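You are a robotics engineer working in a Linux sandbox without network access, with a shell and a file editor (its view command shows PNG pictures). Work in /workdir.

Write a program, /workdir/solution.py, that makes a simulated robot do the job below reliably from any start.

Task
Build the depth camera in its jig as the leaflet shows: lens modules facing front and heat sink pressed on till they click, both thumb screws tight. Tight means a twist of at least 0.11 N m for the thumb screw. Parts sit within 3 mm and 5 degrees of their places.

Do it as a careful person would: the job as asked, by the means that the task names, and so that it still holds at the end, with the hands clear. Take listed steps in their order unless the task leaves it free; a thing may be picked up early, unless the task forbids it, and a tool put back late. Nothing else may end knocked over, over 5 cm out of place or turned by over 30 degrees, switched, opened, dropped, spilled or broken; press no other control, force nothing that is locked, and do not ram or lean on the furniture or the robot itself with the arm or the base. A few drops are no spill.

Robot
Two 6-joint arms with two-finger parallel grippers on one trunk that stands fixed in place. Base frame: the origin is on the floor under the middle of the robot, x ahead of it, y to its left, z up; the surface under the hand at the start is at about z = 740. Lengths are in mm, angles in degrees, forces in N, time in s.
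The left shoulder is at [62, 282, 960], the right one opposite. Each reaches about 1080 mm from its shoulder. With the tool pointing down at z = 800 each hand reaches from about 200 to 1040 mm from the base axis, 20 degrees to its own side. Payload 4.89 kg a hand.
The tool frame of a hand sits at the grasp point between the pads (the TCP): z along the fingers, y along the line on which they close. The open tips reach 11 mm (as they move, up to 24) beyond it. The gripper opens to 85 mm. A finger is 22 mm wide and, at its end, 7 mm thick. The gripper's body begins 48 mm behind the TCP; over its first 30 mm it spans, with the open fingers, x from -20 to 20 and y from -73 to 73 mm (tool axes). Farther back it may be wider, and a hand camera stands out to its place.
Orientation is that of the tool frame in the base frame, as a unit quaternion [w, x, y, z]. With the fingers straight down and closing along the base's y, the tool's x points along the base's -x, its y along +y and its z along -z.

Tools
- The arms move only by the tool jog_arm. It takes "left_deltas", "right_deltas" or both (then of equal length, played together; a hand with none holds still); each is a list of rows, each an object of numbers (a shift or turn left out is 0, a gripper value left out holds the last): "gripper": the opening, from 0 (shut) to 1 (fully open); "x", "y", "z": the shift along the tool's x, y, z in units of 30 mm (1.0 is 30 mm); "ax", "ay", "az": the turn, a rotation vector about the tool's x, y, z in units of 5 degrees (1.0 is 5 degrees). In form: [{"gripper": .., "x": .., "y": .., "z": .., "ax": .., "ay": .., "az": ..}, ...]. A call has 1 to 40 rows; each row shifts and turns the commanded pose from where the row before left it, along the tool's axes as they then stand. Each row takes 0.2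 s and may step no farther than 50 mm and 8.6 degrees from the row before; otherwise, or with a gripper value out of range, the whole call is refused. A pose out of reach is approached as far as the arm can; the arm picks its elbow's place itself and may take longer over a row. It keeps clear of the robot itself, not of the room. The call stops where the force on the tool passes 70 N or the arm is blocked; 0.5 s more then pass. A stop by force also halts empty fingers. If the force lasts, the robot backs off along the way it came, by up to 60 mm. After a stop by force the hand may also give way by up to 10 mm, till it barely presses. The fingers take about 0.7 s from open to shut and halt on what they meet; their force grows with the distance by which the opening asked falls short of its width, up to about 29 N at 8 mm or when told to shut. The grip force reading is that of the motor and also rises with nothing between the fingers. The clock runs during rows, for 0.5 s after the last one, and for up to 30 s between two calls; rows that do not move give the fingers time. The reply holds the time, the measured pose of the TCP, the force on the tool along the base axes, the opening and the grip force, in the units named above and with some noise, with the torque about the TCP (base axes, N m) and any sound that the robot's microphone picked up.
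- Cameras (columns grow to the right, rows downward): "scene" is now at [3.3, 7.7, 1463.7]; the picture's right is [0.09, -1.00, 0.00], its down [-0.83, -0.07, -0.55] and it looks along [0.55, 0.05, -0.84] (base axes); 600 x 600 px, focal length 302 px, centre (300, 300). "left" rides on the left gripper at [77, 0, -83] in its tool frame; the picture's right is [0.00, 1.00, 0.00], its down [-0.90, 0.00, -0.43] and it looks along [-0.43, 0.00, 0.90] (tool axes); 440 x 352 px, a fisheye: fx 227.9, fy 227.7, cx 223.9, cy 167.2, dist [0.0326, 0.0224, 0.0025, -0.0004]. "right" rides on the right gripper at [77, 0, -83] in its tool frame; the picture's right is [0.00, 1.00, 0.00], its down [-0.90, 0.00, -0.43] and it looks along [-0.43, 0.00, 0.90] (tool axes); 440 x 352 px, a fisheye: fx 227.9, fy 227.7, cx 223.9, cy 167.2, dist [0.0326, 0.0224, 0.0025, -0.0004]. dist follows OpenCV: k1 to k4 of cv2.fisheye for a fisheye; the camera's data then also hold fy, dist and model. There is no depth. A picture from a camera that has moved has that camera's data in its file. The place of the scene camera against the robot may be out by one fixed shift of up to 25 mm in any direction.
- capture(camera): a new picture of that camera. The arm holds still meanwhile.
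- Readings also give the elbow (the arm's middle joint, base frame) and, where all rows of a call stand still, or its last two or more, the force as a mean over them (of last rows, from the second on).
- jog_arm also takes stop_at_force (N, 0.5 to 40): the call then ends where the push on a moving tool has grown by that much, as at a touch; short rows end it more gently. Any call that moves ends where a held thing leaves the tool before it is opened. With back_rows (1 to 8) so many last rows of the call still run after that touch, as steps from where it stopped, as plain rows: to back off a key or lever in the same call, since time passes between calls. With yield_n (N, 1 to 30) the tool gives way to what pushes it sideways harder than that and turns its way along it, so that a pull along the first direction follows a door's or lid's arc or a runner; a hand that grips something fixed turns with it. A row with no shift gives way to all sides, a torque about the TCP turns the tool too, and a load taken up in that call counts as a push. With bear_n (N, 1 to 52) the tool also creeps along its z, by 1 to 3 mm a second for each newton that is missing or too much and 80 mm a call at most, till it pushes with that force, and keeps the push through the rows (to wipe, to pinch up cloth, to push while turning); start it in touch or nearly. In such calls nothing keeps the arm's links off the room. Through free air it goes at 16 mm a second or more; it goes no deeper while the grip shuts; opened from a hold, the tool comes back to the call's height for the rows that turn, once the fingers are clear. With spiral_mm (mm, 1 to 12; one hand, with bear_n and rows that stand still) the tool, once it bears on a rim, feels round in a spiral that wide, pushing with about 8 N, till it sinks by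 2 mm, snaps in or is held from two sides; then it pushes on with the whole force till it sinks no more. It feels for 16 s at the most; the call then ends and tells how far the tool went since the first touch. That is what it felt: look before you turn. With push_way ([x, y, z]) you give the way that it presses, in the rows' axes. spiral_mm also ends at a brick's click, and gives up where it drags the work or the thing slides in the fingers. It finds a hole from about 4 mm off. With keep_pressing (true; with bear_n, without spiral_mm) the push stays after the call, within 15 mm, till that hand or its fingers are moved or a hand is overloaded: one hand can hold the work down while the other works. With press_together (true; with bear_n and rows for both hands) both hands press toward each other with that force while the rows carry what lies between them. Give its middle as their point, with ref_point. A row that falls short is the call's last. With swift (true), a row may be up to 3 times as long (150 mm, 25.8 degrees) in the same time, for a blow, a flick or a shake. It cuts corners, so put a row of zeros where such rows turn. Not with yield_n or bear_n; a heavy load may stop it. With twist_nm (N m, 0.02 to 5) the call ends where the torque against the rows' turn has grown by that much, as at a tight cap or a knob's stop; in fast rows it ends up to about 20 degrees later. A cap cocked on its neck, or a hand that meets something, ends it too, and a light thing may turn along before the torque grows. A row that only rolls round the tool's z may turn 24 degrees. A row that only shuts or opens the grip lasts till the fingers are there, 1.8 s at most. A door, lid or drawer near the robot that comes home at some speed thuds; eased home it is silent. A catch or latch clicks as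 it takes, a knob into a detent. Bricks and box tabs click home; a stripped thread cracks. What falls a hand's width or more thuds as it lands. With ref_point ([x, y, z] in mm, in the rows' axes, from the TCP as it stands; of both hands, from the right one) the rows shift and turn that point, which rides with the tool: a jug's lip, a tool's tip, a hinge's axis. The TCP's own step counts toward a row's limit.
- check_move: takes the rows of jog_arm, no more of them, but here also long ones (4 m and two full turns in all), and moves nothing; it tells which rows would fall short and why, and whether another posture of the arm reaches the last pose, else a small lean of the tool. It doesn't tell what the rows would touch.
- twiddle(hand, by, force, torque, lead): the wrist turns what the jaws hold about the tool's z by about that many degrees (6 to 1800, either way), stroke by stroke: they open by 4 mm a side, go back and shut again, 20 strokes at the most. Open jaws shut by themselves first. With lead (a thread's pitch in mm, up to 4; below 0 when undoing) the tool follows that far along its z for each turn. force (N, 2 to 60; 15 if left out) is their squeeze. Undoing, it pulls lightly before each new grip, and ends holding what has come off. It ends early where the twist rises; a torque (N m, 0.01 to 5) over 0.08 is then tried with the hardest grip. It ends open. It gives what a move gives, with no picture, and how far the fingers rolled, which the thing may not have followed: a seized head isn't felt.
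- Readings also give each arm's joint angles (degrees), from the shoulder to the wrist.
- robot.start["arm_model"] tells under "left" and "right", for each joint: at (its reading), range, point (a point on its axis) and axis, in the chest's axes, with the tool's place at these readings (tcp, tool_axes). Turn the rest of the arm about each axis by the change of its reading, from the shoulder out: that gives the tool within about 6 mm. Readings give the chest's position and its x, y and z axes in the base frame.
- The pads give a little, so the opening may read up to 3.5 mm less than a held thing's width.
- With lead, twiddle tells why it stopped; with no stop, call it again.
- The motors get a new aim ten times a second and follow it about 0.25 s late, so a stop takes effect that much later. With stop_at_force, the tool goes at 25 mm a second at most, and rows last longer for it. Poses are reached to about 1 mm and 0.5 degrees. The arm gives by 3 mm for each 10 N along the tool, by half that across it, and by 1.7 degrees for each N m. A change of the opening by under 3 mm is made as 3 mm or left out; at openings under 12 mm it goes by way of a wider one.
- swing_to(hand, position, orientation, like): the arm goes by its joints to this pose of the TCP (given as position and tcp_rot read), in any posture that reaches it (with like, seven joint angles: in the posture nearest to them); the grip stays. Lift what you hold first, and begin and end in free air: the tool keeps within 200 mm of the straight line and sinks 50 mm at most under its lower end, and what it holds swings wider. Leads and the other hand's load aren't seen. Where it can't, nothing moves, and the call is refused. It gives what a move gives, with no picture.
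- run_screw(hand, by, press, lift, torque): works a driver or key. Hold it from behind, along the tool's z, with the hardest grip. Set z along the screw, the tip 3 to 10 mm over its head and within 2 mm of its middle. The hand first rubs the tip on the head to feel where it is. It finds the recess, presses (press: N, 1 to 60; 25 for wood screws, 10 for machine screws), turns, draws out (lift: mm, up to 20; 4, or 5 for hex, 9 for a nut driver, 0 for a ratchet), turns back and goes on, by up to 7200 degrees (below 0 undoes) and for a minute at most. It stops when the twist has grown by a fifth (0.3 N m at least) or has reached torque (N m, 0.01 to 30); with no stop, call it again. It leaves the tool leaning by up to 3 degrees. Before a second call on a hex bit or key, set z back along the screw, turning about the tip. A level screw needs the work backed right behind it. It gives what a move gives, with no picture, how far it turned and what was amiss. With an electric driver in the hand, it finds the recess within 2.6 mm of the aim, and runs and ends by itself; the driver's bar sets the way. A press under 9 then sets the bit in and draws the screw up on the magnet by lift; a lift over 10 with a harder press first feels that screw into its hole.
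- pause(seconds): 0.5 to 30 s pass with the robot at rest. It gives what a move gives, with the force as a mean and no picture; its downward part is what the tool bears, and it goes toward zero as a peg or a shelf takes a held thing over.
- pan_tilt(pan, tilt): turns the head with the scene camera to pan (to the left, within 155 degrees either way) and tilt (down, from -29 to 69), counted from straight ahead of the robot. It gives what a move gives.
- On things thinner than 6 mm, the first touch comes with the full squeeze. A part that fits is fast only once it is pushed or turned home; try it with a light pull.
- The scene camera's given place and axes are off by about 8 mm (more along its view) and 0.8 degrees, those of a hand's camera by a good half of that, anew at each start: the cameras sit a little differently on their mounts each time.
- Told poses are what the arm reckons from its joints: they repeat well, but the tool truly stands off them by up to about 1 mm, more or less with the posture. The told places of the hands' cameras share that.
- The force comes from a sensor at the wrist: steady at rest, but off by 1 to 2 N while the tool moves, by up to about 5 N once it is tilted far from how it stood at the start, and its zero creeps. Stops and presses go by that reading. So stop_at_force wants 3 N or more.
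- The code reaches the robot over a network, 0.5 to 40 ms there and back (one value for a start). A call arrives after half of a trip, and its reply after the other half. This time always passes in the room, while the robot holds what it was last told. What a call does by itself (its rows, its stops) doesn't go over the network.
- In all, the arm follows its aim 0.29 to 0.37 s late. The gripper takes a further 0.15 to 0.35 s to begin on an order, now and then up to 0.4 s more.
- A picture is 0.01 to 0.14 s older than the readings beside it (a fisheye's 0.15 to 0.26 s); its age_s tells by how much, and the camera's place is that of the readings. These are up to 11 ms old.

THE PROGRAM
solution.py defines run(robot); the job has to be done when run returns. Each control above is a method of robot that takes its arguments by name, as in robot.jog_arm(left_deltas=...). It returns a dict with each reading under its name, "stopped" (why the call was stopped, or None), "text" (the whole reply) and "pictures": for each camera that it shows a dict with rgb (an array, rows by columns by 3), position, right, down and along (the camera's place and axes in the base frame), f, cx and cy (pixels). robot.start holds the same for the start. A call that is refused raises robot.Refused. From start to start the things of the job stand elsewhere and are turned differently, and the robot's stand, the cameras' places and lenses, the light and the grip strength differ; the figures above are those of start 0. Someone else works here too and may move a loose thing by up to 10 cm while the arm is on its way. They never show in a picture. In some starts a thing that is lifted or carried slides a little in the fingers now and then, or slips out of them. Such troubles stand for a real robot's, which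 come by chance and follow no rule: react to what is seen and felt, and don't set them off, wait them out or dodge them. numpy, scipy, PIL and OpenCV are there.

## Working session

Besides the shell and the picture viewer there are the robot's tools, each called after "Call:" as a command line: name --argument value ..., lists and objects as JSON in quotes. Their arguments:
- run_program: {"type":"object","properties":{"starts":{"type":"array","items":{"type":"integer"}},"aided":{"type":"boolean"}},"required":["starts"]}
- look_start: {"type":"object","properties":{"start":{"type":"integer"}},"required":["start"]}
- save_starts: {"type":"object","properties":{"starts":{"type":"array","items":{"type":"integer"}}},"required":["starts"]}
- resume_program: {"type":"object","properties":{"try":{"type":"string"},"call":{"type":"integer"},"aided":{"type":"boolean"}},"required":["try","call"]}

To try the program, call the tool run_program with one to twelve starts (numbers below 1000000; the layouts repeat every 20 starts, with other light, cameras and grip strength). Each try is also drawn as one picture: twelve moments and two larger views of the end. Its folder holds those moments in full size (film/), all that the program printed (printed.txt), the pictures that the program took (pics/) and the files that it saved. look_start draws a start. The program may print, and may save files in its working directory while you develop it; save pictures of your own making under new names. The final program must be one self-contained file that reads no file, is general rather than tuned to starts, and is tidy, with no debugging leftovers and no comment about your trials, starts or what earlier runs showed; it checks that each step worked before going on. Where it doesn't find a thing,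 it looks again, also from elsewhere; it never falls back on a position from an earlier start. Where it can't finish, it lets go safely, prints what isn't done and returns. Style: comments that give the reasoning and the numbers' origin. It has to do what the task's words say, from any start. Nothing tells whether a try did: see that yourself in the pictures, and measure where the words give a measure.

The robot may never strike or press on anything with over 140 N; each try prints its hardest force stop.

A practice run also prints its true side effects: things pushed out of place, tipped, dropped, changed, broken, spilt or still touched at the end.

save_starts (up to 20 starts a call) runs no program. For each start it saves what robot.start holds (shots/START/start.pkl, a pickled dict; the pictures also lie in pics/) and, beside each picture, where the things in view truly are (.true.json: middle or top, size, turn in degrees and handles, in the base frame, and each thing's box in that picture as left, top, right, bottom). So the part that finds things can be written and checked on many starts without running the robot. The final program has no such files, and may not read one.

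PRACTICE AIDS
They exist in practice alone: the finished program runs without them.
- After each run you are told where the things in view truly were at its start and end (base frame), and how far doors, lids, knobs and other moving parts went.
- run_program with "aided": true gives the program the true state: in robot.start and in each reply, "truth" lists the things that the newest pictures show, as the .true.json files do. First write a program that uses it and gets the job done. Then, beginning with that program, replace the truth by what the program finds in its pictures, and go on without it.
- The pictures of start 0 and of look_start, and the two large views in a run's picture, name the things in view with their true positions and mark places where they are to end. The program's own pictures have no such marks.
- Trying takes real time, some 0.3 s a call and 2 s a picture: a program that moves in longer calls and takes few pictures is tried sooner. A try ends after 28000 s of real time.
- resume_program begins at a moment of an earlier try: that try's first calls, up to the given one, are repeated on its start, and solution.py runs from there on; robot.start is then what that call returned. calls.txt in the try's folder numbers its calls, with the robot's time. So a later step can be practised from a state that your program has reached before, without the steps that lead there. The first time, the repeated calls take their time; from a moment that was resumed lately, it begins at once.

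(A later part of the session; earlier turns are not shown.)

```bash
cd /workdir; cat src/f_arm.py src/g_table.py
```

```text
# ---------------------------------------------------------------------------
# The arms.
# ---------------------------------------------------------------------------
FULL_GAP = 85.0
FINGERS_DOWN = turn(y=180)     # the task's "straight down" pose: the camera is on the robot's side
GIVE = 0.5                     # mm that the arm gives for each newton, as measured when it presses down


class Trouble(Exception):
    """A step did not come out as it should."""


class Lost(Trouble):
    """A part is not to be found."""


def hand_down(position, bearing=0.0, lean=0.0):
    """The tool pointing down, its camera looking towards that heading; a lean above 0 raises the camera."""
    return shift(*position) @ turn(z=bearing) @ FINGERS_DOWN @ turn(y=lean)


class Arm:
    def __init__(self, robot, side, state):
        self.robot, self.side, self.state = robot, side, state
        self.sign = 1 if side == "left" else -1
        self.mount_error, self.offset = np.eye(4), np.zeros(3)    # of the camera on the hand, of the arm in the room
        self.aim = self.pose    # the commanded pose, which the rows of jog_arm build on
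        self.base_joint = np.array(robot.start["arm_model"][side]["point"][0][:2])
        self.greys, self.clicks = [], 0

    @property
    def pose(self):
        w, x, y, z = self.state[self.side + "_tcp_rot"]
        return pose(self.state[self.side + "_position"] + self.offset, Rotation.from_quat([x, y, z, w]).as_matrix())

    @property
    def white(self):
        """The bench's grey as this camera shows it. The first pictures show the most of the bench."""
        return np.median(self.greys[:5], 0)

    @property
    def gap(self):
        return self.state[self.side + "_finger_gap"]

    @property
    def force(self):
        return np.array(self.state.get(self.side + "_mean force", self.state[self.side + "_ft_force"]))

    def call(self, control, **arguments):
        reply = getattr(self.robot, control)(**arguments)
        if "clock" in reply:
            self.state.clear()
            self.state.update(reply)
        self.clicks += any(sound in str(reply.get("heard")) for sound in ("snap", "click"))
        return reply

    def look(self):
        picture = self.call("capture", camera=self.side)["pictures"][self.side]
        self.greys.append(bench_colour(picture["rgb"]) if len(self.greys) < 5 else None)
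        return View(picture, self)

    def split(self, T):
        """A tool pose as its lean (a rotation vector) and its heading, counted from the middle of the wrist's range."""
        lean = tipping(UP, -T[:3, 2])
        bearing = heading(-(turn(*-lean) @ T)[:3, 0])
        return lean, wrap(bearing - self.middle(T[:3, 3]))

    def middle(self, position):
        """The heading of the arm's plane, at which the last joint reads 0. The wrist stands 134 mm off that plane."""
        out = position[:2] - self.base_joint
        return heading(out) + self.sign * np.degrees(np.arcsin(134 / max(np.linalg.norm(out), 200)))

    def path(self, start, goal, step):
        """Poses along a straight line. The turn goes the way that keeps the last joint within its 175 degrees."""
        (lean0, roll0), (lean1, roll1) = self.split(start), self.split(goal)
        a, b = start[:3, 3], goal[:3, 3]
        bearing0, bearing1 = roll0 + self.middle(a), roll1 + self.middle(b)
        turning = np.linalg.norm(lean1 - lean0) + abs(bearing1 - bearing0)
        n = int(max(np.linalg.norm(b - a) / step, turning / 8)) + 1
        return [shift(*(a + t * (b - a))) @ turn(*(lean0 + t * (lean1 - lean0)))
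                @ turn(z=bearing0 + t * (bearing1 - bearing0)) @ FINGERS_DOWN for t in np.arange(1, n + 1) / n]

    def rows(self, poses):
        steps = [inv(a) @ b for a, b in zip([self.aim] + poses, poses)]
        return [dict(zip(("x", "y", "z", "ax", "ay", "az"), map(float, [*(s[:3, 3] / 30), *(rotvec(s) / 5)])))
                for s in steps]

    def play(self, poses, gap=None, **options):
        """Runs through the poses. Gives the reason if the robot stopped on the way."""
        for i in range(0, len(poses), 40):
            part = poses[i:i + 40]
            rows = self.rows(part)
            if gap is not None and i == 0:
                rows[0]["gripper"] = float(np.clip(gap / FULL_GAP, 0, 1))
            stopped = self.call("jog_arm", **{self.side + "_deltas": rows}, **options)["stopped"]
            if not stopped:
                self.aim = part[-1]
                continue
            # After a touch the commanded pose stays on the row's line; after any other stop it is the measured one.
            row = min(int(re.search(r"row (\d+)|$", stopped)[1] or 1), len(part))
            before, after = ([self.aim] + part)[row - 1:row + 1]
            way = unit((after - before)[:3, 3])
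            on_line = shift(*way * (way @ (self.pose - after)[:3, 3])) @ after
            self.aim = on_line if "row's line" in stopped and max(apart(on_line, self.pose)) < 1.5 else self.pose
            return stopped
        return None

    def route(self, goals, step):
        poses = [self.aim]
        for goal in goals:
            poses += self.path(poses[-1], goal, step)
        return poses[1:]

    def reaches(self, *goals):
        poses = self.route(goals, 100)
        poses = poses[::-(len(poses) // 40 + 1)][::-1]    # check_move takes 40 rows, but long ones
        return "short" not in self.call("check_move", **{self.side + "_deltas": self.rows(poses)})["text"]

    def follow(self, poses, gap=None, **options):
        """Runs through poses in free air and comes to rest there."""
        # Two rows of rest: the arm follows 0.37 s late at the worst, and a picture may be 0.26 s old.
        stopped = self.play(poses + poses[-1:] * 2, gap, **options)
        if stopped:
            raise Trouble(f"the {self.side} arm stopped: {stopped}")
        # Errors in the commanded pose must not add up. But each pose is also missed by up to 0.5 mm at random,
        # so only a part of a small difference is taken over.
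        off = inv(self.aim) @ self.pose
        gains = (0.4, 0.2) if max(apart(self.aim, self.pose)) < 1.5 else (1, 1)
        self.aim = self.aim @ motion([*gains[0] * off[:3, 3], *gains[1] * rotvec(off)])

    def move(self, *goals, step=45.0, **options):
        self.follow(self.route(goals, step), **options)

    def creep(self, *goals):
        """Moves close by things, and stops at a touch. The force reading is off by up to 2 N in motion."""
        self.move(*goals, step=5.0, stop_at_force=6)

    def grip(self, gap):
        self.play([self.aim], gap)
        return self.gap


# ---------------------------------------------------------------------------
# The loose parts: how each may lie, how it can be held and where it goes.
# ---------------------------------------------------------------------------
Grip = namedtuple("Grip", "pose width cost seats")    # the tool in the part's frame; seats: it fits into the case
# A spiral out to 2.5 mm, in steps of 0.7 mm and with 1.1 mm between its rounds: holes and sockets have more play.
SPIRAL = [0.5 * np.sqrt(n) * level(162 * np.sqrt(n)) for n in range(26)]


def top_grips(tips, closing, width, asides):
    """Grips from above with the finger tips at tips or, at some cost, beside or above that place."""
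    return [Grip(frame(tips, -UP, way * closing) @ shift(aside, 0, -higher - tip_reach(width)), width,
                 2 * abs(aside) + 3 * higher, True)
            for way in (1, -1) for higher in (0, 3) for aside in asides]


def slant_grips(middle, closing, width, depths=(4, 2, 0, -2)):
    """Grips from all round the closing line, to turn a part over or to take it out of a tight spot."""
    return [Grip(frame(middle, X if closing[2] else -UP, way * closing)
                 @ turn(y=slant) @ shift(aside, 0, depth - tip_reach(width)), width, 3 * abs(aside) + 4 * (4 - depth), False)
            for way in (1, -1) for slant in range(0, 360, 15) for depth in depths for aside in (0, -2, 2)]


def edge_grips(thickness, width):
    """Grips across the width of a flat thing that lies on a face, at best near one of its ends."""
    return [Grip(frame((x, face * (depth - thickness / 2), 0), face * Y, way * UP) @ shift(z=-tip_reach(width)),
                 width, 60 - 2 * abs(x) + 2 * (8 - depth), False)
            for face in (1, -1) for way in (1, -1) for x in range(-30, 31, 15) for depth in (8, thickness - 0.5)]


class Thing:
    seated, hold = True, None

    def __init__(self, name, shape, place=None):
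        self.name, self.shape, self.pose = name, shape, place

    @property
    def middle(self):
        return apply(self.pose, self.shape.centre)


class Part(Thing):
    """A thing that goes onto its base, at seat (in the base's frame)."""
    ups, tilts = [UP], [15]   # the axes that may point up where it lies, and by how much they may be off
    ups_after_fall = []       # and those that may do so once it has fallen
    twins = []                # changes of its pose that leave it looking much the same
    symmetries = [np.eye(4)]  # changes of its pose in which it fits just as well
    rests = [UP]              # the axes that may point up where it is put down: each is a quarter turn from the first
    sure = 0.5                # the share of its edges that must agree in every view; look-alikes stay below it
    hover, entry = 30, 5      # mm above its seat at which it is looked at, and at which it may first touch
    clicks = False
    loose = 0.0               # mm that it stands above its seat before it is pressed or screwed home
    slack = 1.8               # mm above that up to which a touch is the seat, and not a rim
    slides = 10.0             # mm that it can slide down in the fingers and still be held
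    release = 6.0             # mm by which the fingers open at the seat
    sweep = []                # the way on which it is slid over a rim, to feel for the opening
    # Where it is tried, one after the other. Arm and cameras together are good to about 1 mm.
    asides = [np.eye(4)] + [shift(*1.3 * level(bearing)) for bearing in (0, 180, 60, 240, 120, 300)]

    def __init__(self, name, shape, base, seat):
        super().__init__(name, shape)
        self.base, self.seat = base, seat
        self.seated = self.clicked = self.fallen = False
        self.last_seen, self.trail, self.misfits, self.failed_grips = None, [], 0, []

    @property
    def home(self):
        return self.base.pose @ self.seat

    def off_seat(self):
        """By how much it is beside its seat, above it, and turned from it."""
        off = apply(inv(self.home), self.middle) - self.shape.centre
        return np.hypot(*off[:2]), off[2], min(apart(self.pose, self.home @ s)[1] for s in self.symmetries)

    def fall(self, T):
        """It has slipped on its way to that pose, and may now lie any way, or lean on something."""
        self.trail = np.linspace(self.pose, T, 30)
        self.pose, self.last_seen, self.fallen = None, apply(T, self.shape.centre), True

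    @property
    def ways(self):
        """The axes that may point up now, and the tilts to be expected."""
        return (self.ups + self.ups_after_fall, self.tilts + [45]) if self.fallen else (self.ups, self.tilts)

    def plain(self, T):
        """One pose for all those that can't be told apart."""
        return T

    def odds(self, T):
        """What speaks for a pose besides the picture, in shares of agreeing edges."""
        return 0.0


class Board(Part):
    side, paint, size = "left", "green", 80
    grips = top_grips((0, 4, CAN_TOP - 10), Y, 12, (0, -6, 6))
    hover = 45


class Lens(Part):
    side, size, ups, tilts, ups_after_fall = "left", 18, [UP, -Y], [25], [Y]
    twins = [around((0, 0, 10.5), turn(y=roll)) for roll in (90, 180, 270)]
    rests = [UP, X, -X, -Y]
    # In the case the fingers have room only before and behind a module: one of them bears on the barrel's rim.
    grips = (top_grips((0, -2.8, 6), Y, 21.6, (0, -3, 3))
             + slant_grips((0, -2.8, 10), Y, 21.6) + slant_grips((0, 0, 10), X, 18))
    clicks, entry, loose, slack, sweep = True, 2.7, 1.0, 1.2, SPIRAL[:17]

    def __init__(self, paint, board):
        super().__init__(paint + " lens module", lens_shape(paint), board, shift(*SOCKETS[paint], BOARD_TOP))
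        self.paint = paint

    def odds(self, T):
        # The chamfer is out of sight on an upright model, which so has fewer edges that can disagree.
        # And a module that would not go in was most likely not upright.
        return 0.08 * (1 + self.misfits) * (T[2, 2] < 0.5 and np.abs(T[2, :3]).max() > 0.9999)


class Sink(Part):
    side, paint, size, ups, ups_after_fall = "left", "metal", 36, [UP, Y], [-UP, X]
    twins = [around((0, 0, 8.85), turn(x=roll)) for roll in (90, 180, 270)]
    sure = 0.45
    symmetries = [np.eye(4), turn(z=180)]
    rests = [UP, Y, -Y]
    grips = top_grips((0, 0, 7), X, 36, (0, -3, 3)) + slant_grips((0, 0, 9), X, 36) + slant_grips((0, 0, 9), Y, 18)
    clicks, entry, loose = True, 2.0, 1.4


class Plate(Part):
    side, paint, size, ups, tilts = "right", "teal", 94, [UP, Y], [0, 10]
    # The lens barrels stand close behind the plate: the fingers take only its top 6.5 mm.
    grips = top_grips((0, 0, 9), Y, 4, (0, -15, 15, -30, 30)) + edge_grips(4, 31.5)
    hover, entry, slack, slides = 42, 30, 8, 6.5
    release = 10.0    # below 12 mm the gripper would first open wider
    # Its chamfers centre it from side to side, but each end has to hit a slot that is only 0.7 mm wider than it.
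    sweep = [0.5 * step * Y for step in (0, 1, 2, 3, 1.5, 0, -1, -2, -3)]
    asides = [turn(z=yaw) for yaw in (0, 0.5, -0.5, 0, 1, -1)]

    def plain(self, T):
        # It looks the same every way round, and is kept as it came: with its right end on the right and its foot
        # down. Where it lies flat, its foot is the edge that is nearer to where the foot last was.
        before = [apply(P, (0, 0, -15)) for P in (self.trail if self.pose is None else [self.pose])]

        def merit(T):
            foot = apply(T, (0, 0, -15))
            flat = abs(T[2, 2]) < 0.6 and before
            return -T[1, 0] - (np.linalg.norm((before - foot)[:, :2], axis=1).min() if flat else foot[2])

        return max((T @ turn(*half_turn) for half_turn in (0 * X, 180 * X, 180 * Y, 180 * UP)), key=merit)


class Cover(Part):
    side, paint, size, tilts = "right", "beige", 100, [10]
    twins = [turn(z=180)]
    sure, slack = 0.36, 2.3
    grips = top_grips((0, -2, 2.5), X, 15.5, (0, -12, 12))


class Screw(Part):
    side, paint, size, ups, tilts = "right", "black", 18, [UP, X], [25]
    # By its paint the head is much like a ball: its axis may point any way.
    twins = [around((0, 0, HEAD_HEIGHT / 2), turn(*slant * level(bearing)))
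             for slant, step in ((45, 60), (90, 30), (135, 60), (180, 360)) for bearing in range(0, 360, step)]
    sure = 0.43
    symmetries = [turn(z=bearing) for bearing in range(0, 360, 15)]
    rests = [level(bearing) for bearing in range(0, 360, 30)]
    grips = ([grip for bearing in range(0, 180, 15) for grip in top_grips((0, 0, 3), level(bearing), 17.6, (0,))]
             + [grip for bearing in range(0, 180, 30) for grip in slant_grips((0, 0, 7), level(bearing), 17.6)]
             + slant_grips((0, 0, (HEAD_HEIGHT - SHAFT_LENGTH) / 2), UP, HEAD_HEIGHT + SHAFT_LENGTH, (5, 3)))
    entry, loose, slack, sweep = SHAFT_LENGTH, 4.2, 2.8, SPIRAL
    asides = [np.eye(4)] * 3

    def plain(self, T):
        across = np.cross(UP, T[:3, 2])
        return frame(T[:3, 3], T[:3, 2], across if np.linalg.norm(across) > 0.01 else Y)


def parts_in_order(case):
    """The leaflet's steps."""
    board = Board("circuit board", board_shape(), case, BOARD_IN_CASE)
    cover = Cover("cover", cover_shape(), case, COVER_IN_CASE)
    return [board, *(Lens(paint, board) for paint in ("red", "yellow", "blue")),
            Sink("heat sink", sink_shape(), board, shift(*SOCKETS["heat sink"], CHIP_TOP)),
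            Plate("face plate", plate_shape(), case, PLATE_IN_CASE), cover,
            *(Screw(side + " thumb screw", screw_shape(), cover, shift(*post, 0))
              for side, post in zip(("left", "right"), POSTS))]


def recognise(part, spot, views, others, pads):
    """The pose of the part near that spot, and how sure it is: the least that any one view agrees with it."""
    shape, (ups, tilts) = part.shape, part.ways

    def merit(result):
        T, share = result
        # Nothing sinks into the ground; what seems to hover is fitted wrongly, unless it lies on something else.
        amiss = 0.05 * abs(min(over_ground(shape, T, pads), 2)) + max(buried_share(shape, T, others) - 0.25, 0)
        return share + 0.5 * paint_share(shape, T, views, others) + part.odds(T) - amiss

    guesses = [T @ twin for up in ups for tilt in tilts for T in search(shape, spot, views, [up], tilt, others)[0][:1]
               for twin in [np.eye(4)] + part.twins]
    rough = [fit(shape, T, views, [3, 3, 3, 8, 8, 8], (4, 3, 2, 1.5), others, T @ shift(*shape.centre)) for T in guesses]
    results = []
    for T, _ in sorted(rough, key=merit, reverse=True)[:6]:
        T, share = settle(shape, [T], views, others, 6)
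        T = part.plain(T)
        results.append((T, share))
        # Most things lie flat, and a fit can be some degrees off: the flat pose wins unless it fits clearly worse.
        axis = max(np.vstack([T[:3, :3].T, -T[:3, :3].T]), key=lambda axis: axis[2])
        if angle(axis, UP) < 15:
            T = around(apply(T, shape.centre), turn(*tipping(axis, UP))) @ T
            T, share = settle(shape, [T, shift(z=-over_ground(shape, T, pads)) @ T], views, others, 0.01)
            results.append((part.plain(T), share + 0.08))
    global LAST; LAST=[(float(merit(r)),float(r[1]),r[0]) for r in results] #DEV
    T = max(results, key=merit)[0]
    gap = over_ground(shape, T, pads)
    if abs(gap) < 1.3:    # it lies on the ground, whose height is known better than the pictures tell
        T = fit(shape, shift(z=-gap) @ T, views, [1, 1, 0.01, 0.01, 0.01, 1], (1.5, 1.2), others, shift(*apply(T, shape.centre)))[0]
    # A screw in its tube and the plate in its holder are buried by up to a quarter.
    # The bench's own height leaves only the error of the fit.
    possible = (buried_share(shape, T, others) < 0.35 and paint_share(shape, T, views, others) > 0.2
                and apply(T, shape.hull)[:, 2].min() > BENCH_Z - 2 - 0.04 * shape.radius)
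    return T, possible * min(agreement(shape, T, [view], others) for view in views)


def buried_share(shape, T, others):
    points = apply(T, shape.skin[0])
    return np.mean(points[:, 2] < ground(points, others) - 2)


def over_ground(shape, T, pads):
    """How far the shape is above the bench and the pads that lie on it."""
    points = apply(T, shape.hull)
    on_pad = np.any([(np.abs(apply(inv(pad), points)[:, :2]) < (113, 98)).all(1) for pad in pads], 0)
    return (points[:, 2] - np.where(on_pad, PAD_Z, BENCH_Z)).min()
```

```bash
cd /workdir; cat src/h_bench.py src/i_plan.py
```

```text
# ---------------------------------------------------------------------------
# What is known of the bench, and the looks that find it out.
# ---------------------------------------------------------------------------
CLOSE_LOOKS = [(-45, -15), (0, 12), (45, -15)]    # bearing and lean: three lines of sight about 45 degrees apart
LOOKOUT_Z = 1060.0                                # from here one picture takes in a whole pad and what is round it
# The outermost points of the hand, its camera and the wrist, in the tool frame.
OUTLINE = np.array([(0, 73, -50), (0, -73, -50), (100, 0, -80), (100, 0, -130)]
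                   + [(*55 * level(a)[:2], -back) for a in range(0, 360, 90) for back in (150, 250, 330)])


def looking_at(point, bearing, lean, distance):
    """The tool pose that shows the point a little above the picture's middle, clear of the fingers."""
    T = hand_down((0, 0, 0), bearing, lean)
    return shift(*(point - apply(T @ MOUNT, (0, -0.09 * distance, distance)))) @ T


def lookout(x, y, z=LOOKOUT_Z):
    """The tool pose with the camera at that place, looking nearly straight down."""
    return looking_at(np.array([x, y, z]), 0, 15, 0)


def raised(T, body, height):
    """The tool pose, lifted if need be until all points of the body are above that height."""
    return shift(z=max(0.0, height - apply(T, body)[:, 2].min())) @ T


def times_near(point, places):
    return sum(np.linalg.norm((point - place)[:2]) < 20 for place in places)


class Bench:
    def __init__(self, robot):
        state = dict(robot.start)
        self.arms = {side: Arm(robot, side, state) for side in ("left", "right")}
        self.case = Thing("case", CASE)
        self.pads = {side: Thing(side + " pad", pad_shape(side)) for side in self.arms}
        self.parts = parts_in_order(self.case)
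        self.parked = set()

    def things(self, but=None):
        return [thing for thing in (self.case, *self.pads.values(), *self.parts) if thing.pose is not None and thing is not but]

    def screens(self, but, point=None):
        """The things (near that point) whose places are known well enough to tell what they hide or bear."""
        return [(thing.shape, thing.pose) for thing in self.things(but) if thing.seated
                and (point is None or np.linalg.norm(thing.middle - point) < thing.shape.radius + 100)]

    # ----- Getting about -----

    def into_leaflet(self, T):
        """How far the hand may reach into a leaflet: they stand 110 mm or more behind the case's middle,
        lean back by 0.6 and are 265 mm high."""
        if self.case.pose is None:
            return -np.inf
        x, _, z = (apply(T, OUTLINE) - (self.case.pose[0, 3], 0, BENCH_Z)).T
        return np.max(x - 110 - 0.6 * z, where=z < 300, initial=-np.inf)

    def among_strange_things(self, T):
        """Whether the hand is low down beyond the pads, where the things of other jobs stand."""
        return self.case.pose is not None and abs(T[1, 3] - self.case.pose[1, 3]) > 430 and T[2, 3] < 920

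    def ceiling(self):
        """A height above all that is on the bench. Its margin allows for a load that has slid down in the fingers."""
        rim = JIG_Z + CASE_TOP
        leaning = [rim + 0.6 * part.shape.radius for part in self.parts if part.fallen and part.pose is None]
        return 14 + max([rim] + leaning + [apply(t.pose, t.shape.hull)[:, 2].max() for t in self.things() if not t.hold])

    def travel(self, arm, goal, gap=None, load=None):
        """Moves up, over the highest thing on the bench and down to goal. load: points that ride with the tool."""
        body = [hand_shape(round(g), True).hull for g in (arm.gap, arm.gap if gap is None else gap)]
        body, ceiling = np.vstack(body + ([] if load is None else [load])), self.ceiling()
        stops = [raised(T, body, ceiling) for T in (arm.aim, goal)]
        if self.case.pose is not None and np.linalg.norm((goal - arm.aim)[:2, 3]) > 100:
            # Leaflets stand along the back of the bench: a longer way sideways is gone in front of them.
            front = self.case.pose[0, 3] + 60
            stops[1:1] = [shift(x=front - T[0, 3]) @ T for T in stops if T[0, 3] > front + 20]
        poses = [arm.aim]
        for i, stop in enumerate(stops + [goal]):
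            if np.abs(stop - poses[-1]).max() > 1e-6:
                # Gently on the way down, and with a load: what slips out at speed rolls far.
                leg = arm.path(poses[-1], stop, 35 if load is None and i < len(stops) else 18)
                poses += [raised(T, body, ceiling) for T in leg] if 0 < i < len(stops) else leg
        # Where a leaflet or something unknown may be in the way, the arm goes slowly and stops at a touch.
        depths = [self.into_leaflet(T) for T in poses]
        wary = max(depths) > max(depths[0] + 1, 0) or any(map(self.among_strange_things, poses))
        arm.follow(poses[1:] or poses, gap, **{"stop_at_force": 10} if wary else {})

    def park(self, arm):
        if arm.side not in self.parked:
            self.travel(arm, hand_down((420, arm.sign * 480, 1000)), FULL_GAP)
            self.parked.add(arm.side)

    def other(self, arm):
        return self.arms["left" if arm.side == "right" else "right"]

    def use(self, side):
        """That arm, with the other one out of its way."""
        self.park(self.other(self.arms[side]))
        self.parked.discard(side)
        return self.arms[side]

    def arm_for(self, part, point):
        """The arm on the side of the part's pad, unless the point is well over on the other side or too far for it."""
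        across = point[1] - self.case.pose[1, 3]
        far = {side: np.linalg.norm(point[:2] - arm.base_joint) for side, arm in self.arms.items()}
        # 900 mm from its first joint the arm is nearly stretched out.
        return self.use(part.side if abs(across) < 150 and far[part.side] < 900 else min(far, key=far.get))

    def look(self, arm, T, gap=FULL_GAP):
        self.travel(arm, T, gap)
        return arm.look()

    def look_closely(self, arm, point, looks):
        if arm.split(arm.aim)[1] + arm.middle(arm.aim[:3, 3]) > 0:
            looks = looks[::-1]    # begin with the bearing that is nearer
        views = []
        for bearing, lean in looks:
            # Some leans are out of reach, and near a leaflet the hand has to keep back.
            poses = [raised(looking_at(point, bearing, lean + change, distance), hand_shape(FULL_GAP, True).hull, self.ceiling())
                     for distance in (175, 230) for change in (0, 12, -12, -24)]
            poses.sort(key=lambda T: max(0.0, self.into_leaflet(T)))
            views.append(self.look(arm, next((T for T in poses if arm.reaches(T)), poses[0])))
        return views

    # ----- The first look round -----

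    def survey(self):
        views = []
        for side in ("right", "left"):
            arm = self.use(side)
            self.calibrate(arm)
            own = [self.look(arm, T) for T in self.lookouts(arm)]
            beside = [p for p in spots("pink", 200, own) if arm.sign * (p - self.case.middle)[1] > 0]
            T, share = find_pad(self.pads[side].shape, own, beside[:1])
            if share > 0.3:
                self.pads[side].pose = shift(z=PAD_Z - T[2, 3]) @ T
            views += own
        # The heat sink comes last: anything of bare metal looks like it, and by then the rest is accounted for.
        for part in sorted(self.parts, key=lambda part: isinstance(part, Sink)):
            part.pose = next(iter(self.sightings(part, views)), None)
            part.last_seen = None if part.pose is None else part.middle

    def lookouts(self, arm):
        x, y = self.case.pose[:2, 3]
        return [lookout(x - 90, y + arm.sign * 140), lookout(x - 40, y + arm.sign * 330)]

    def calibrate(self, arm):
        """Looks at the case from four sides, to learn where the camera truly sits and where the case is."""
        for x, y in ((600, 30), (520, -120), (520, 180), (680, 30)):
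            case = self.case.pose
            if case is None:
                view = self.look(arm, lookout(x, y))
                case, share = find_case(view, spots("beige", 100, [view])[:3])
                if share < 0.5:    # the case gives 0.65 or more, anything else under 0.5
                    continue
                case = shift(*case[:2, 3], JIG_Z) @ turn(z=heading(case[:3, 0]))
            # The third look is with the fingers nearly shut, which shows their pads.
            looks = [(-90 * arm.sign, 0, 130, FULL_GAP), (0, 0, 130, FULL_GAP), (0, -25, 100, 20), (90 * arm.sign, 0, 130, FULL_GAP)]
            views = [self.look(arm, hand_down(case[:3, 3] + up * UP + (0 if lean else 15) * level(bearing), bearing, lean), gap)
                     for bearing, lean, up, gap in looks]
            case, share = calibrate(arm, views, case)
            print(f"{arm.side} calib", fmt(case), share, fmt(arm.mount_error)) #DEV
            if share > 0.45:
                if self.case.pose is None:
                    self.case.pose = shift(*case[:2, 3], JIG_Z) @ turn(z=heading(case[:3, 0]))
                # Each arm reckons its place up to 1 mm off. From here on both count from the case.
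                arm.offset = (self.case.pose - case)[:3, 3]
                arm.aim = shift(*arm.offset) @ arm.aim
                return
            arm.mount_error = np.eye(4)
        raise Trouble("the case can't be made out")

    # ----- Finding a part -----

    def sightings(self, part, views, near=None, tried=()):
        """Rough poses that the part may have by these views, the likeliest first."""
        if near is None:    # the middle of its pad, give or take
            near = self.case.middle + (0, 260 * self.arms[part.side].sign, 0)

        known = [thing for thing in self.things(part) if thing not in self.pads.values()]

        def doubt(spot):
            # Plugs, leads, the leaflets' drawings and other parts can look like this one,
            # but they lie far off, or behind the case, or are known. A part that fell may lie on a known one.
            column = np.array([(*spot[:2], z) for z in np.arange(BENCH_Z, BENCH_Z + 60, 4)])
            taken = any(thing.shape.distance(apply(inv(thing.pose), column)).min() < 4 for thing in known)
            return (taken * (0.1 if part.fallen else 0.5) + 0.6 * ramp(spot[0] - self.case.middle[0], 110, 200)
                    + max(0.0, np.linalg.norm((spot - near)[:2]) - (60 if part.fallen else 140)) / 300
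                    + 0.2 * times_near(spot, tried))

        # The bench's front edge is 250 mm before the case.
        places = [spot for spot in spots(part.paint, part.size, views, self.screens(part))
                  if -240 < spot[0] - self.case.middle[0] < 260]
        found, (ups, tilts) = [], part.ways
        for rank, spot in sorted(enumerate(places), key=lambda place: 0.04 * place[0] + doubt(place[1]))[:10]:
            nearest = sorted(views, key=lambda view: np.linalg.norm(view.pose[:3, 3] - spot))[:2]
            screens = self.screens(part, spot)
            T = search(part.shape, spot, nearest, ups, np.mean(tilts), screens)[0][0]
            T, share = fit(part.shape, T, nearest, [3, 3, 3, 6, 6, 6], others=screens, about=T @ shift(*part.shape.centre))
            looks = share + paint_share(part.shape, T, nearest, screens)
            if looks > 0.4 and buried_share(part.shape, T, screens) < 0.6:
                found.append((looks - 0.04 * rank - doubt(apply(T, part.shape.centre)), T))
        print("sightings", part.name, [(round(float(m), 2), apply(T, part.shape.centre).round().tolist()) for m, T in found]) #DEV
        global LASTM; LASTM = sorted([float(m) for m, _ in found], reverse=True) #DEV
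        return [T for _, T in sorted(found, key=lambda f: -f[0])]

    def leads(self, part, tried):
        """Points at which to look for the part: where it was, then what ever wider looks turn up."""
        def sighted(arm, lookouts, near=None):
            views = [self.look(arm, T) for T in lookouts]
            return [apply(T, part.shape.centre) for T in self.sightings(part, views, near, tried)[:5]]

        if part.pose is not None:
            yield part.middle
        x, y = self.case.pose[:2, 3]
        near = part.last_seen
        for back, aside in [(60, 60), (110, 100)] if near is not None else []:
            places = [lookout(np.clip(near[0] - back, 380, x + 60), near[1] + way * aside) for way in (-1, 1)]
            yield from sighted(self.arm_for(part, near), places, near)
            if part.fallen:    # it may have dropped into its seat
                yield apply(part.home, part.shape.centre)
        for low in (False, True):
            for side in sorted(self.arms, key=lambda side: side != part.side):
                arm = self.use(side)
                places = [lookout(max(x - back, 380), y + arm.sign * out, 960) for back, way in ((200, 1), (20, -1))
                          for out in (40, 220, 400)[::way]] if low else self.lookouts(arm)
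                yield from sighted(arm, places)

    def find(self, part):
        """Measures how the part lies. Gives the arm that did so, which is the one to take it."""
        tried = []
        for point in self.leads(part, tried):
            # A place that turns up again may hold the part half hidden: look from other sides, and ask for less.
            arm, again = self.arm_for(part, point), times_near(point, tried)
            tried.append(point)
            if again > 2:
                continue
            try:
                views = self.look_closely(arm, point, [(b + (0, 50, -50)[again], lean + 5 * again) for b, lean in CLOSE_LOOKS])
            except Trouble:    # something is in the way there
                tried.append(point)
                continue
            if self.make_out(part, point, views, part.sure - 0.04 * again):
                for other in self.parts:    # the fingers will have to get past its neighbours
                    if other is not part and not other.seated and other.pose is not None:
                        if np.linalg.norm(other.middle - part.middle) < other.shape.radius + part.shape.radius + 30:
                            self.make_out(other, other.middle, views, 0.7 * other.sure)
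                return arm
            part.pose = None
        raise Lost(f"the {part.name} is nowhere to be seen")

    def make_out(self, part, point, views, needed):
        pads = [pad.pose for pad in self.pads.values() if pad.pose is not None]
        T, sure = recognise(part, point, views, self.screens(part, point), pads)
        middle = apply(T, part.shape.centre)
        print("make_out", part.name, np.round(point), "->", fmt(T), "tilt %.0f sure %.2f" % (angle(T[:3, 2], UP), sure)) #DEV
        global LASTT, LASTS, LASTP; LASTT, LASTS, LASTP = T, sure, paint_share(part.shape, T, views, self.screens(part, point)) #DEV
        same = [other for other in self.parts if other is not part and other.pose is not None
                and other.paint == part.paint and np.linalg.norm(other.middle - middle) < 10]
        # What seems to hang in the air behind the case is a drawing on a leaflet.
        drawn = middle[0] > self.case.middle[0] + 110 and room(part.shape, T, self.things(part)) > 7
        if sure < needed or drawn or any(other.seated for other in same):
            return False
        for other in same:    # the two screws are alike: they swap their names
            other.pose, other.last_seen, other.fallen = part.pose, part.last_seen, part.fallen
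            if other.pose is not None and np.linalg.norm(other.middle - middle) < 10:
                other.pose = None
        part.pose, part.last_seen = T, middle
        return True


# ---------------------------------------------------------------------------
# Choosing a grip, and where to take the part with it.
# ---------------------------------------------------------------------------
Plan = namedtuple("Plan", "grip opening target purpose")    # the purpose is "seat", "rest" or "hand over"
STAND_OFF = 45.0    # mm before the grip at which the camera has a last clear look


def awkwardness(bench, arm, T):
    """The cost of a tool pose: by its lean, by the wrist's roll, and by how far it may reach into a leaflet."""
    lean, roll = angle(T[:3, 2], -UP), abs(arm.split(T)[1])
    sideways = abs(90 - angle(T[:3, 1], UP))
    if lean > 62 or sideways > 50 or roll > 165:
        return np.inf
    return 0.2 * lean + lean ** 2 / 200 + 0.5 * sideways + roll / 25 + 2 * max(0.0, bench.into_leaflet(T) + 15)


def room(shape, T, things):
    """The least distance between a shape at T and the things or the bench."""
    points = apply(T, shape.hull)
    least, points = points[:, 2].min() - BENCH_Z, points[points[:, 2] < BENCH_Z + 80]
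    for thing in things:
        near = points[np.linalg.norm(points - thing.middle, axis=1) < thing.shape.radius + 6]
        if len(near):
            least = min(least, thing.shape.distance(apply(inv(thing.pose), near)).min(),
                        shape.distance(apply(inv(T) @ thing.pose, thing.shape.hull)).min())
    return least


def finger_room(grip, opening, T, things):
    """The least room that the hand has, open or shut, at a part with pose T."""
    return min(room(hand_shape(round(gap, 1), True), T @ grip.pose, things) for gap in (opening, grip.width))


def free_places(bench, arm, part):
    """The two places on the arm's pad that are farthest from all else."""
    pad = bench.pads[arm.side]
    if pad.pose is None:
        return []
    places = apply(pad.pose, [(x, y, 0) for x in range(-75, 76, 15) for y in range(-60, 61, 15)])
    standing = np.vstack([np.vstack([apply(t.pose, t.shape.hull), t.middle]) for t in bench.things(part)])
    standing = standing[standing[:, 2] > PAD_Z + 1, :2]
    merit = np.array([min(np.linalg.norm(standing - p[:2], axis=1).min(), part.shape.radius + 45) for p in places])
    merit -= 0.02 * np.abs(places[:, 0] - 580)    # where the arm leans most freely
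    for thing in bench.things(part):
        merit -= 100 * (thing.shape.distance(apply(inv(thing.pose), places + 7 * UP)) < 6.9) * (thing is not pad)
    first = places[merit.argmax()]
    return [first, places[(merit - 100 * (np.linalg.norm(places - first, axis=1) < 50)).argmax()]]


def resting_poses(part, grip, places):
    """How a part may be put down at these places with that grip, each with its cost."""
    for up in part.rests:
        if angle(grip.pose[:3, 2], -up) < 62 and abs(grip.pose[:3, 1] @ up) < 0.1:
            lying = turn(*tipping(up, UP))
            lying[:3, 3] = -apply(lying, part.shape.centre) * (1, 1, 0) - apply(lying, part.shape.hull)[:, 2].min() * UP
            for place in places:
                for yaw in range(0, 360, 30):
                    T = shift(*place) @ turn(z=yaw) @ lying
                    # Best upright and turned as in the case; else with its top to one side, where there is room to lean.
                    yield (0.1 * angle(T[:3, 0], part.home[:3, 0]) if up is UP else 200 + 30 * abs(T[0, 2])), T


def targets(bench, arm, part, grip, places):
    """Where a part may be taken with that grip: the cost, its pose there, and the purpose. Without places, to its seat."""
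    if not places:
        # A screw may be set into its hole with the hand aslant, to be taken anew from above.
        if grip.seats or (isinstance(part, Screw) and angle(grip.pose[:3, 2], -UP) < 62):
            yield from ((0 if grip.seats else 100, part.home @ s, "seat") for s in part.symmetries)
    elif isinstance(part, Plate) and not grip.seats:
        # Held by its edges it can't be stood up, for one finger is under its foot. The other hand has to take it:
        # the two meet beside the case at a right angle, each leaning by 45 degrees to its own side.
        T = shift(*bench.case.middle + (-60, -160, 65)) @ turn(x=-45 * arm.sign) @ FINGERS_DOWN @ inv(grip.pose)
        yield 150 * (T[2, 2] < 0), T, "hand over"
    else:
        yield from ((cost, T, "rest") for cost, T in resting_poses(part, grip, places))


def plan(bench, arm, part, in_seat=False):
    """The cheapest way to take the part to its seat; failing that, to a place from which that will be easier."""
    things, picks = bench.things(part), []
    for grip in part.grips:
        start = part.pose @ grip.pose
        cost = grip.cost + awkwardness(bench, arm, start)
        if cost == np.inf or in_seat and not grip.seats:
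            continue
        # The hand is widest along its closing line: where one grip has failed, those along the same line may too.
        failed = [T for T in part.failed_grips if apart(start, T)[0] < 30 and abs(start[:3, 1] @ T[:3, 1]) > 0.8]
        cost += 500 * any(np.less(apart(start, T), (8, 25)).all() for T in failed)
        # Wide open fingers forgive the most; narrower ones get past a neighbour.
        for opening, extra in ((grip.width + 14, 0), (max(grip.width + 7, 13), 5)):
            clear = finger_room(grip, opening, part.pose, things)
            picks.append((cost + extra + 4 * max(0.0, 3.5 - clear), clear, len(failed), grip, opening))
            if clear > 3.5:
                break
    if in_seat:
        return Plan(*min(picks, key=lambda pick: pick[0] + 20 * max(0.0, 1 - pick[1]))[3:], part.pose, "seat")
    # The measured poses are good to about 1 mm. As a last resort the fingers may brush a neighbour or the ground,
    # but not where a grip has failed already. A closing line is given up once it has failed twice.
    out_of_reach, wary = set(), any(pick[2] for pick in picks)
    for least, allowed in [(1.2, 0), (1.2, 1)] if wary else [(1.2, 0), (0, 0), (-1.5, 0)]:
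        for places in ([], free_places(bench, arm, part)):
            options = [(cost + extra + awkwardness(bench, arm, T @ grip.pose), Plan(grip, opening, T, purpose))
                       for cost, clear, failures, grip, opening in picks if clear > least and failures <= allowed
                       for extra, T, purpose in targets(bench, arm, part, grip, places)]
            refusals = 0
            for cost, option in sorted(options, key=lambda option: option[0]):
                grip, _, T, purpose = option
                if cost == np.inf or refusals > 40:
                    break
                if id(grip) in out_of_reach:
                    continue
                if not (purpose == "seat" and grip.seats):
                    T = shift(z=part.loose * (purpose == "seat")) @ T
                    if finger_room(grip, grip.width + part.release, T, things) < 1.2:
                        continue
                    if purpose == "rest" and room(part.shape, shift(z=3) @ T, things) < 2.5:
                        continue
                start, end = part.pose @ grip.pose, T @ grip.pose
                if arm.reaches(start @ shift(z=-STAND_OFF), start, shift(z=60) @ start, shift(z=60) @ end, end):
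                    print("plan", part.name, "cost %.0f" % cost, "open", option.opening, purpose, "pick", fmt(start), "lean %.0f roll %.0f" % (angle(start[:3, 2], -UP), arm.split(start)[1]), "end", fmt(end), "lean %.0f roll %.0f" % (angle(end[:3, 2], -UP), arm.split(end)[1]), "room %.1f" % finger_room(grip, option.opening, part.pose, things)) #DEV
                    return option
                refusals += 1
                if not arm.reaches(start @ shift(z=-STAND_OFF), start, shift(z=60) @ start):
                    out_of_reach.add(id(grip))
    return None


def way_out(bench, arm, part):
    """How the shut fingers can push a part into the open: the tool's first pose and its last."""
    things, hand = bench.things(part), hand_shape(0, True)
    points = apply(part.pose, part.shape.hull)
    foot, top = points[:, 2].min(), points[:, 2].max()
    standing = np.vstack([apply(thing.pose, thing.shape.hull) for thing in things])
    standing = standing[(standing[:, 2] > foot + 1) & (np.linalg.norm(standing - part.middle, axis=1) < part.shape.radius + 70)]

    def crowding(way):
        # What it would rub on the way, what would stand round it at the end, and how near the leaflets it would lie.
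        gaps = np.array([part.shape.distance(apply(inv(shift(*t * way) @ part.pose), standing)) for t in (0.25, 0.5, 0.75, 1)])
        behind = max(0.0, (part.middle + way - bench.case.middle)[0] - 60)
        cost = np.exp(-gaps / 2).sum() / 4 + np.exp(-gaps[-1] / 6).sum() + 0.01 * np.linalg.norm(way) + 0.03 * behind
        return cost * RANDOM.uniform(1, 1.3)    # so a push that has led nowhere is not repeated for ever

    crest = points[points[:, 2] > top - 1].mean(0)
    for way in sorted((far * level(bearing) for far in (12, 25, 45) for bearing in range(0, 360, 15)), key=crowding):
        ahead = unit(way)
        along, across = ((points - part.middle) @ np.stack([ahead, np.cross(UP, ahead)], 1)).T
        for turned, half in ((90, 7), (-90, 7), (0, 11), (180, 11)):    # half the size of the shut tips along the way
            behind = part.middle + (along[np.abs(across) < 18 - half].min(initial=0) - half - 3) * ahead
            strokes = [((*behind[:2], z), way + 3 * ahead) for z in np.arange(foot + 1.5, top - 1.5, 3.5)]
            if half == 11 and np.linalg.norm(way) < 15:
                # Next to a wall the tips can't get behind it. They bear on its top, and drag or roll it a short way.
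                strokes.append((crest + 4 * ahead - 1.5 * UP, way))
            for tips, stroke in strokes:
                first = hand_down(tips + tip_reach(0) * UP, heading(way) + turned)
                poses = [shift(*t * stroke) @ first for t in np.linspace(0, 1, 5)]
                if all(awkwardness(bench, arm, T) < 60 and room(hand, T, things) > 0.7 for T in poses) and arm.reaches(*poses):
                    return first, poses[-1]
    raise Trouble("the fingers can't get at it")
```

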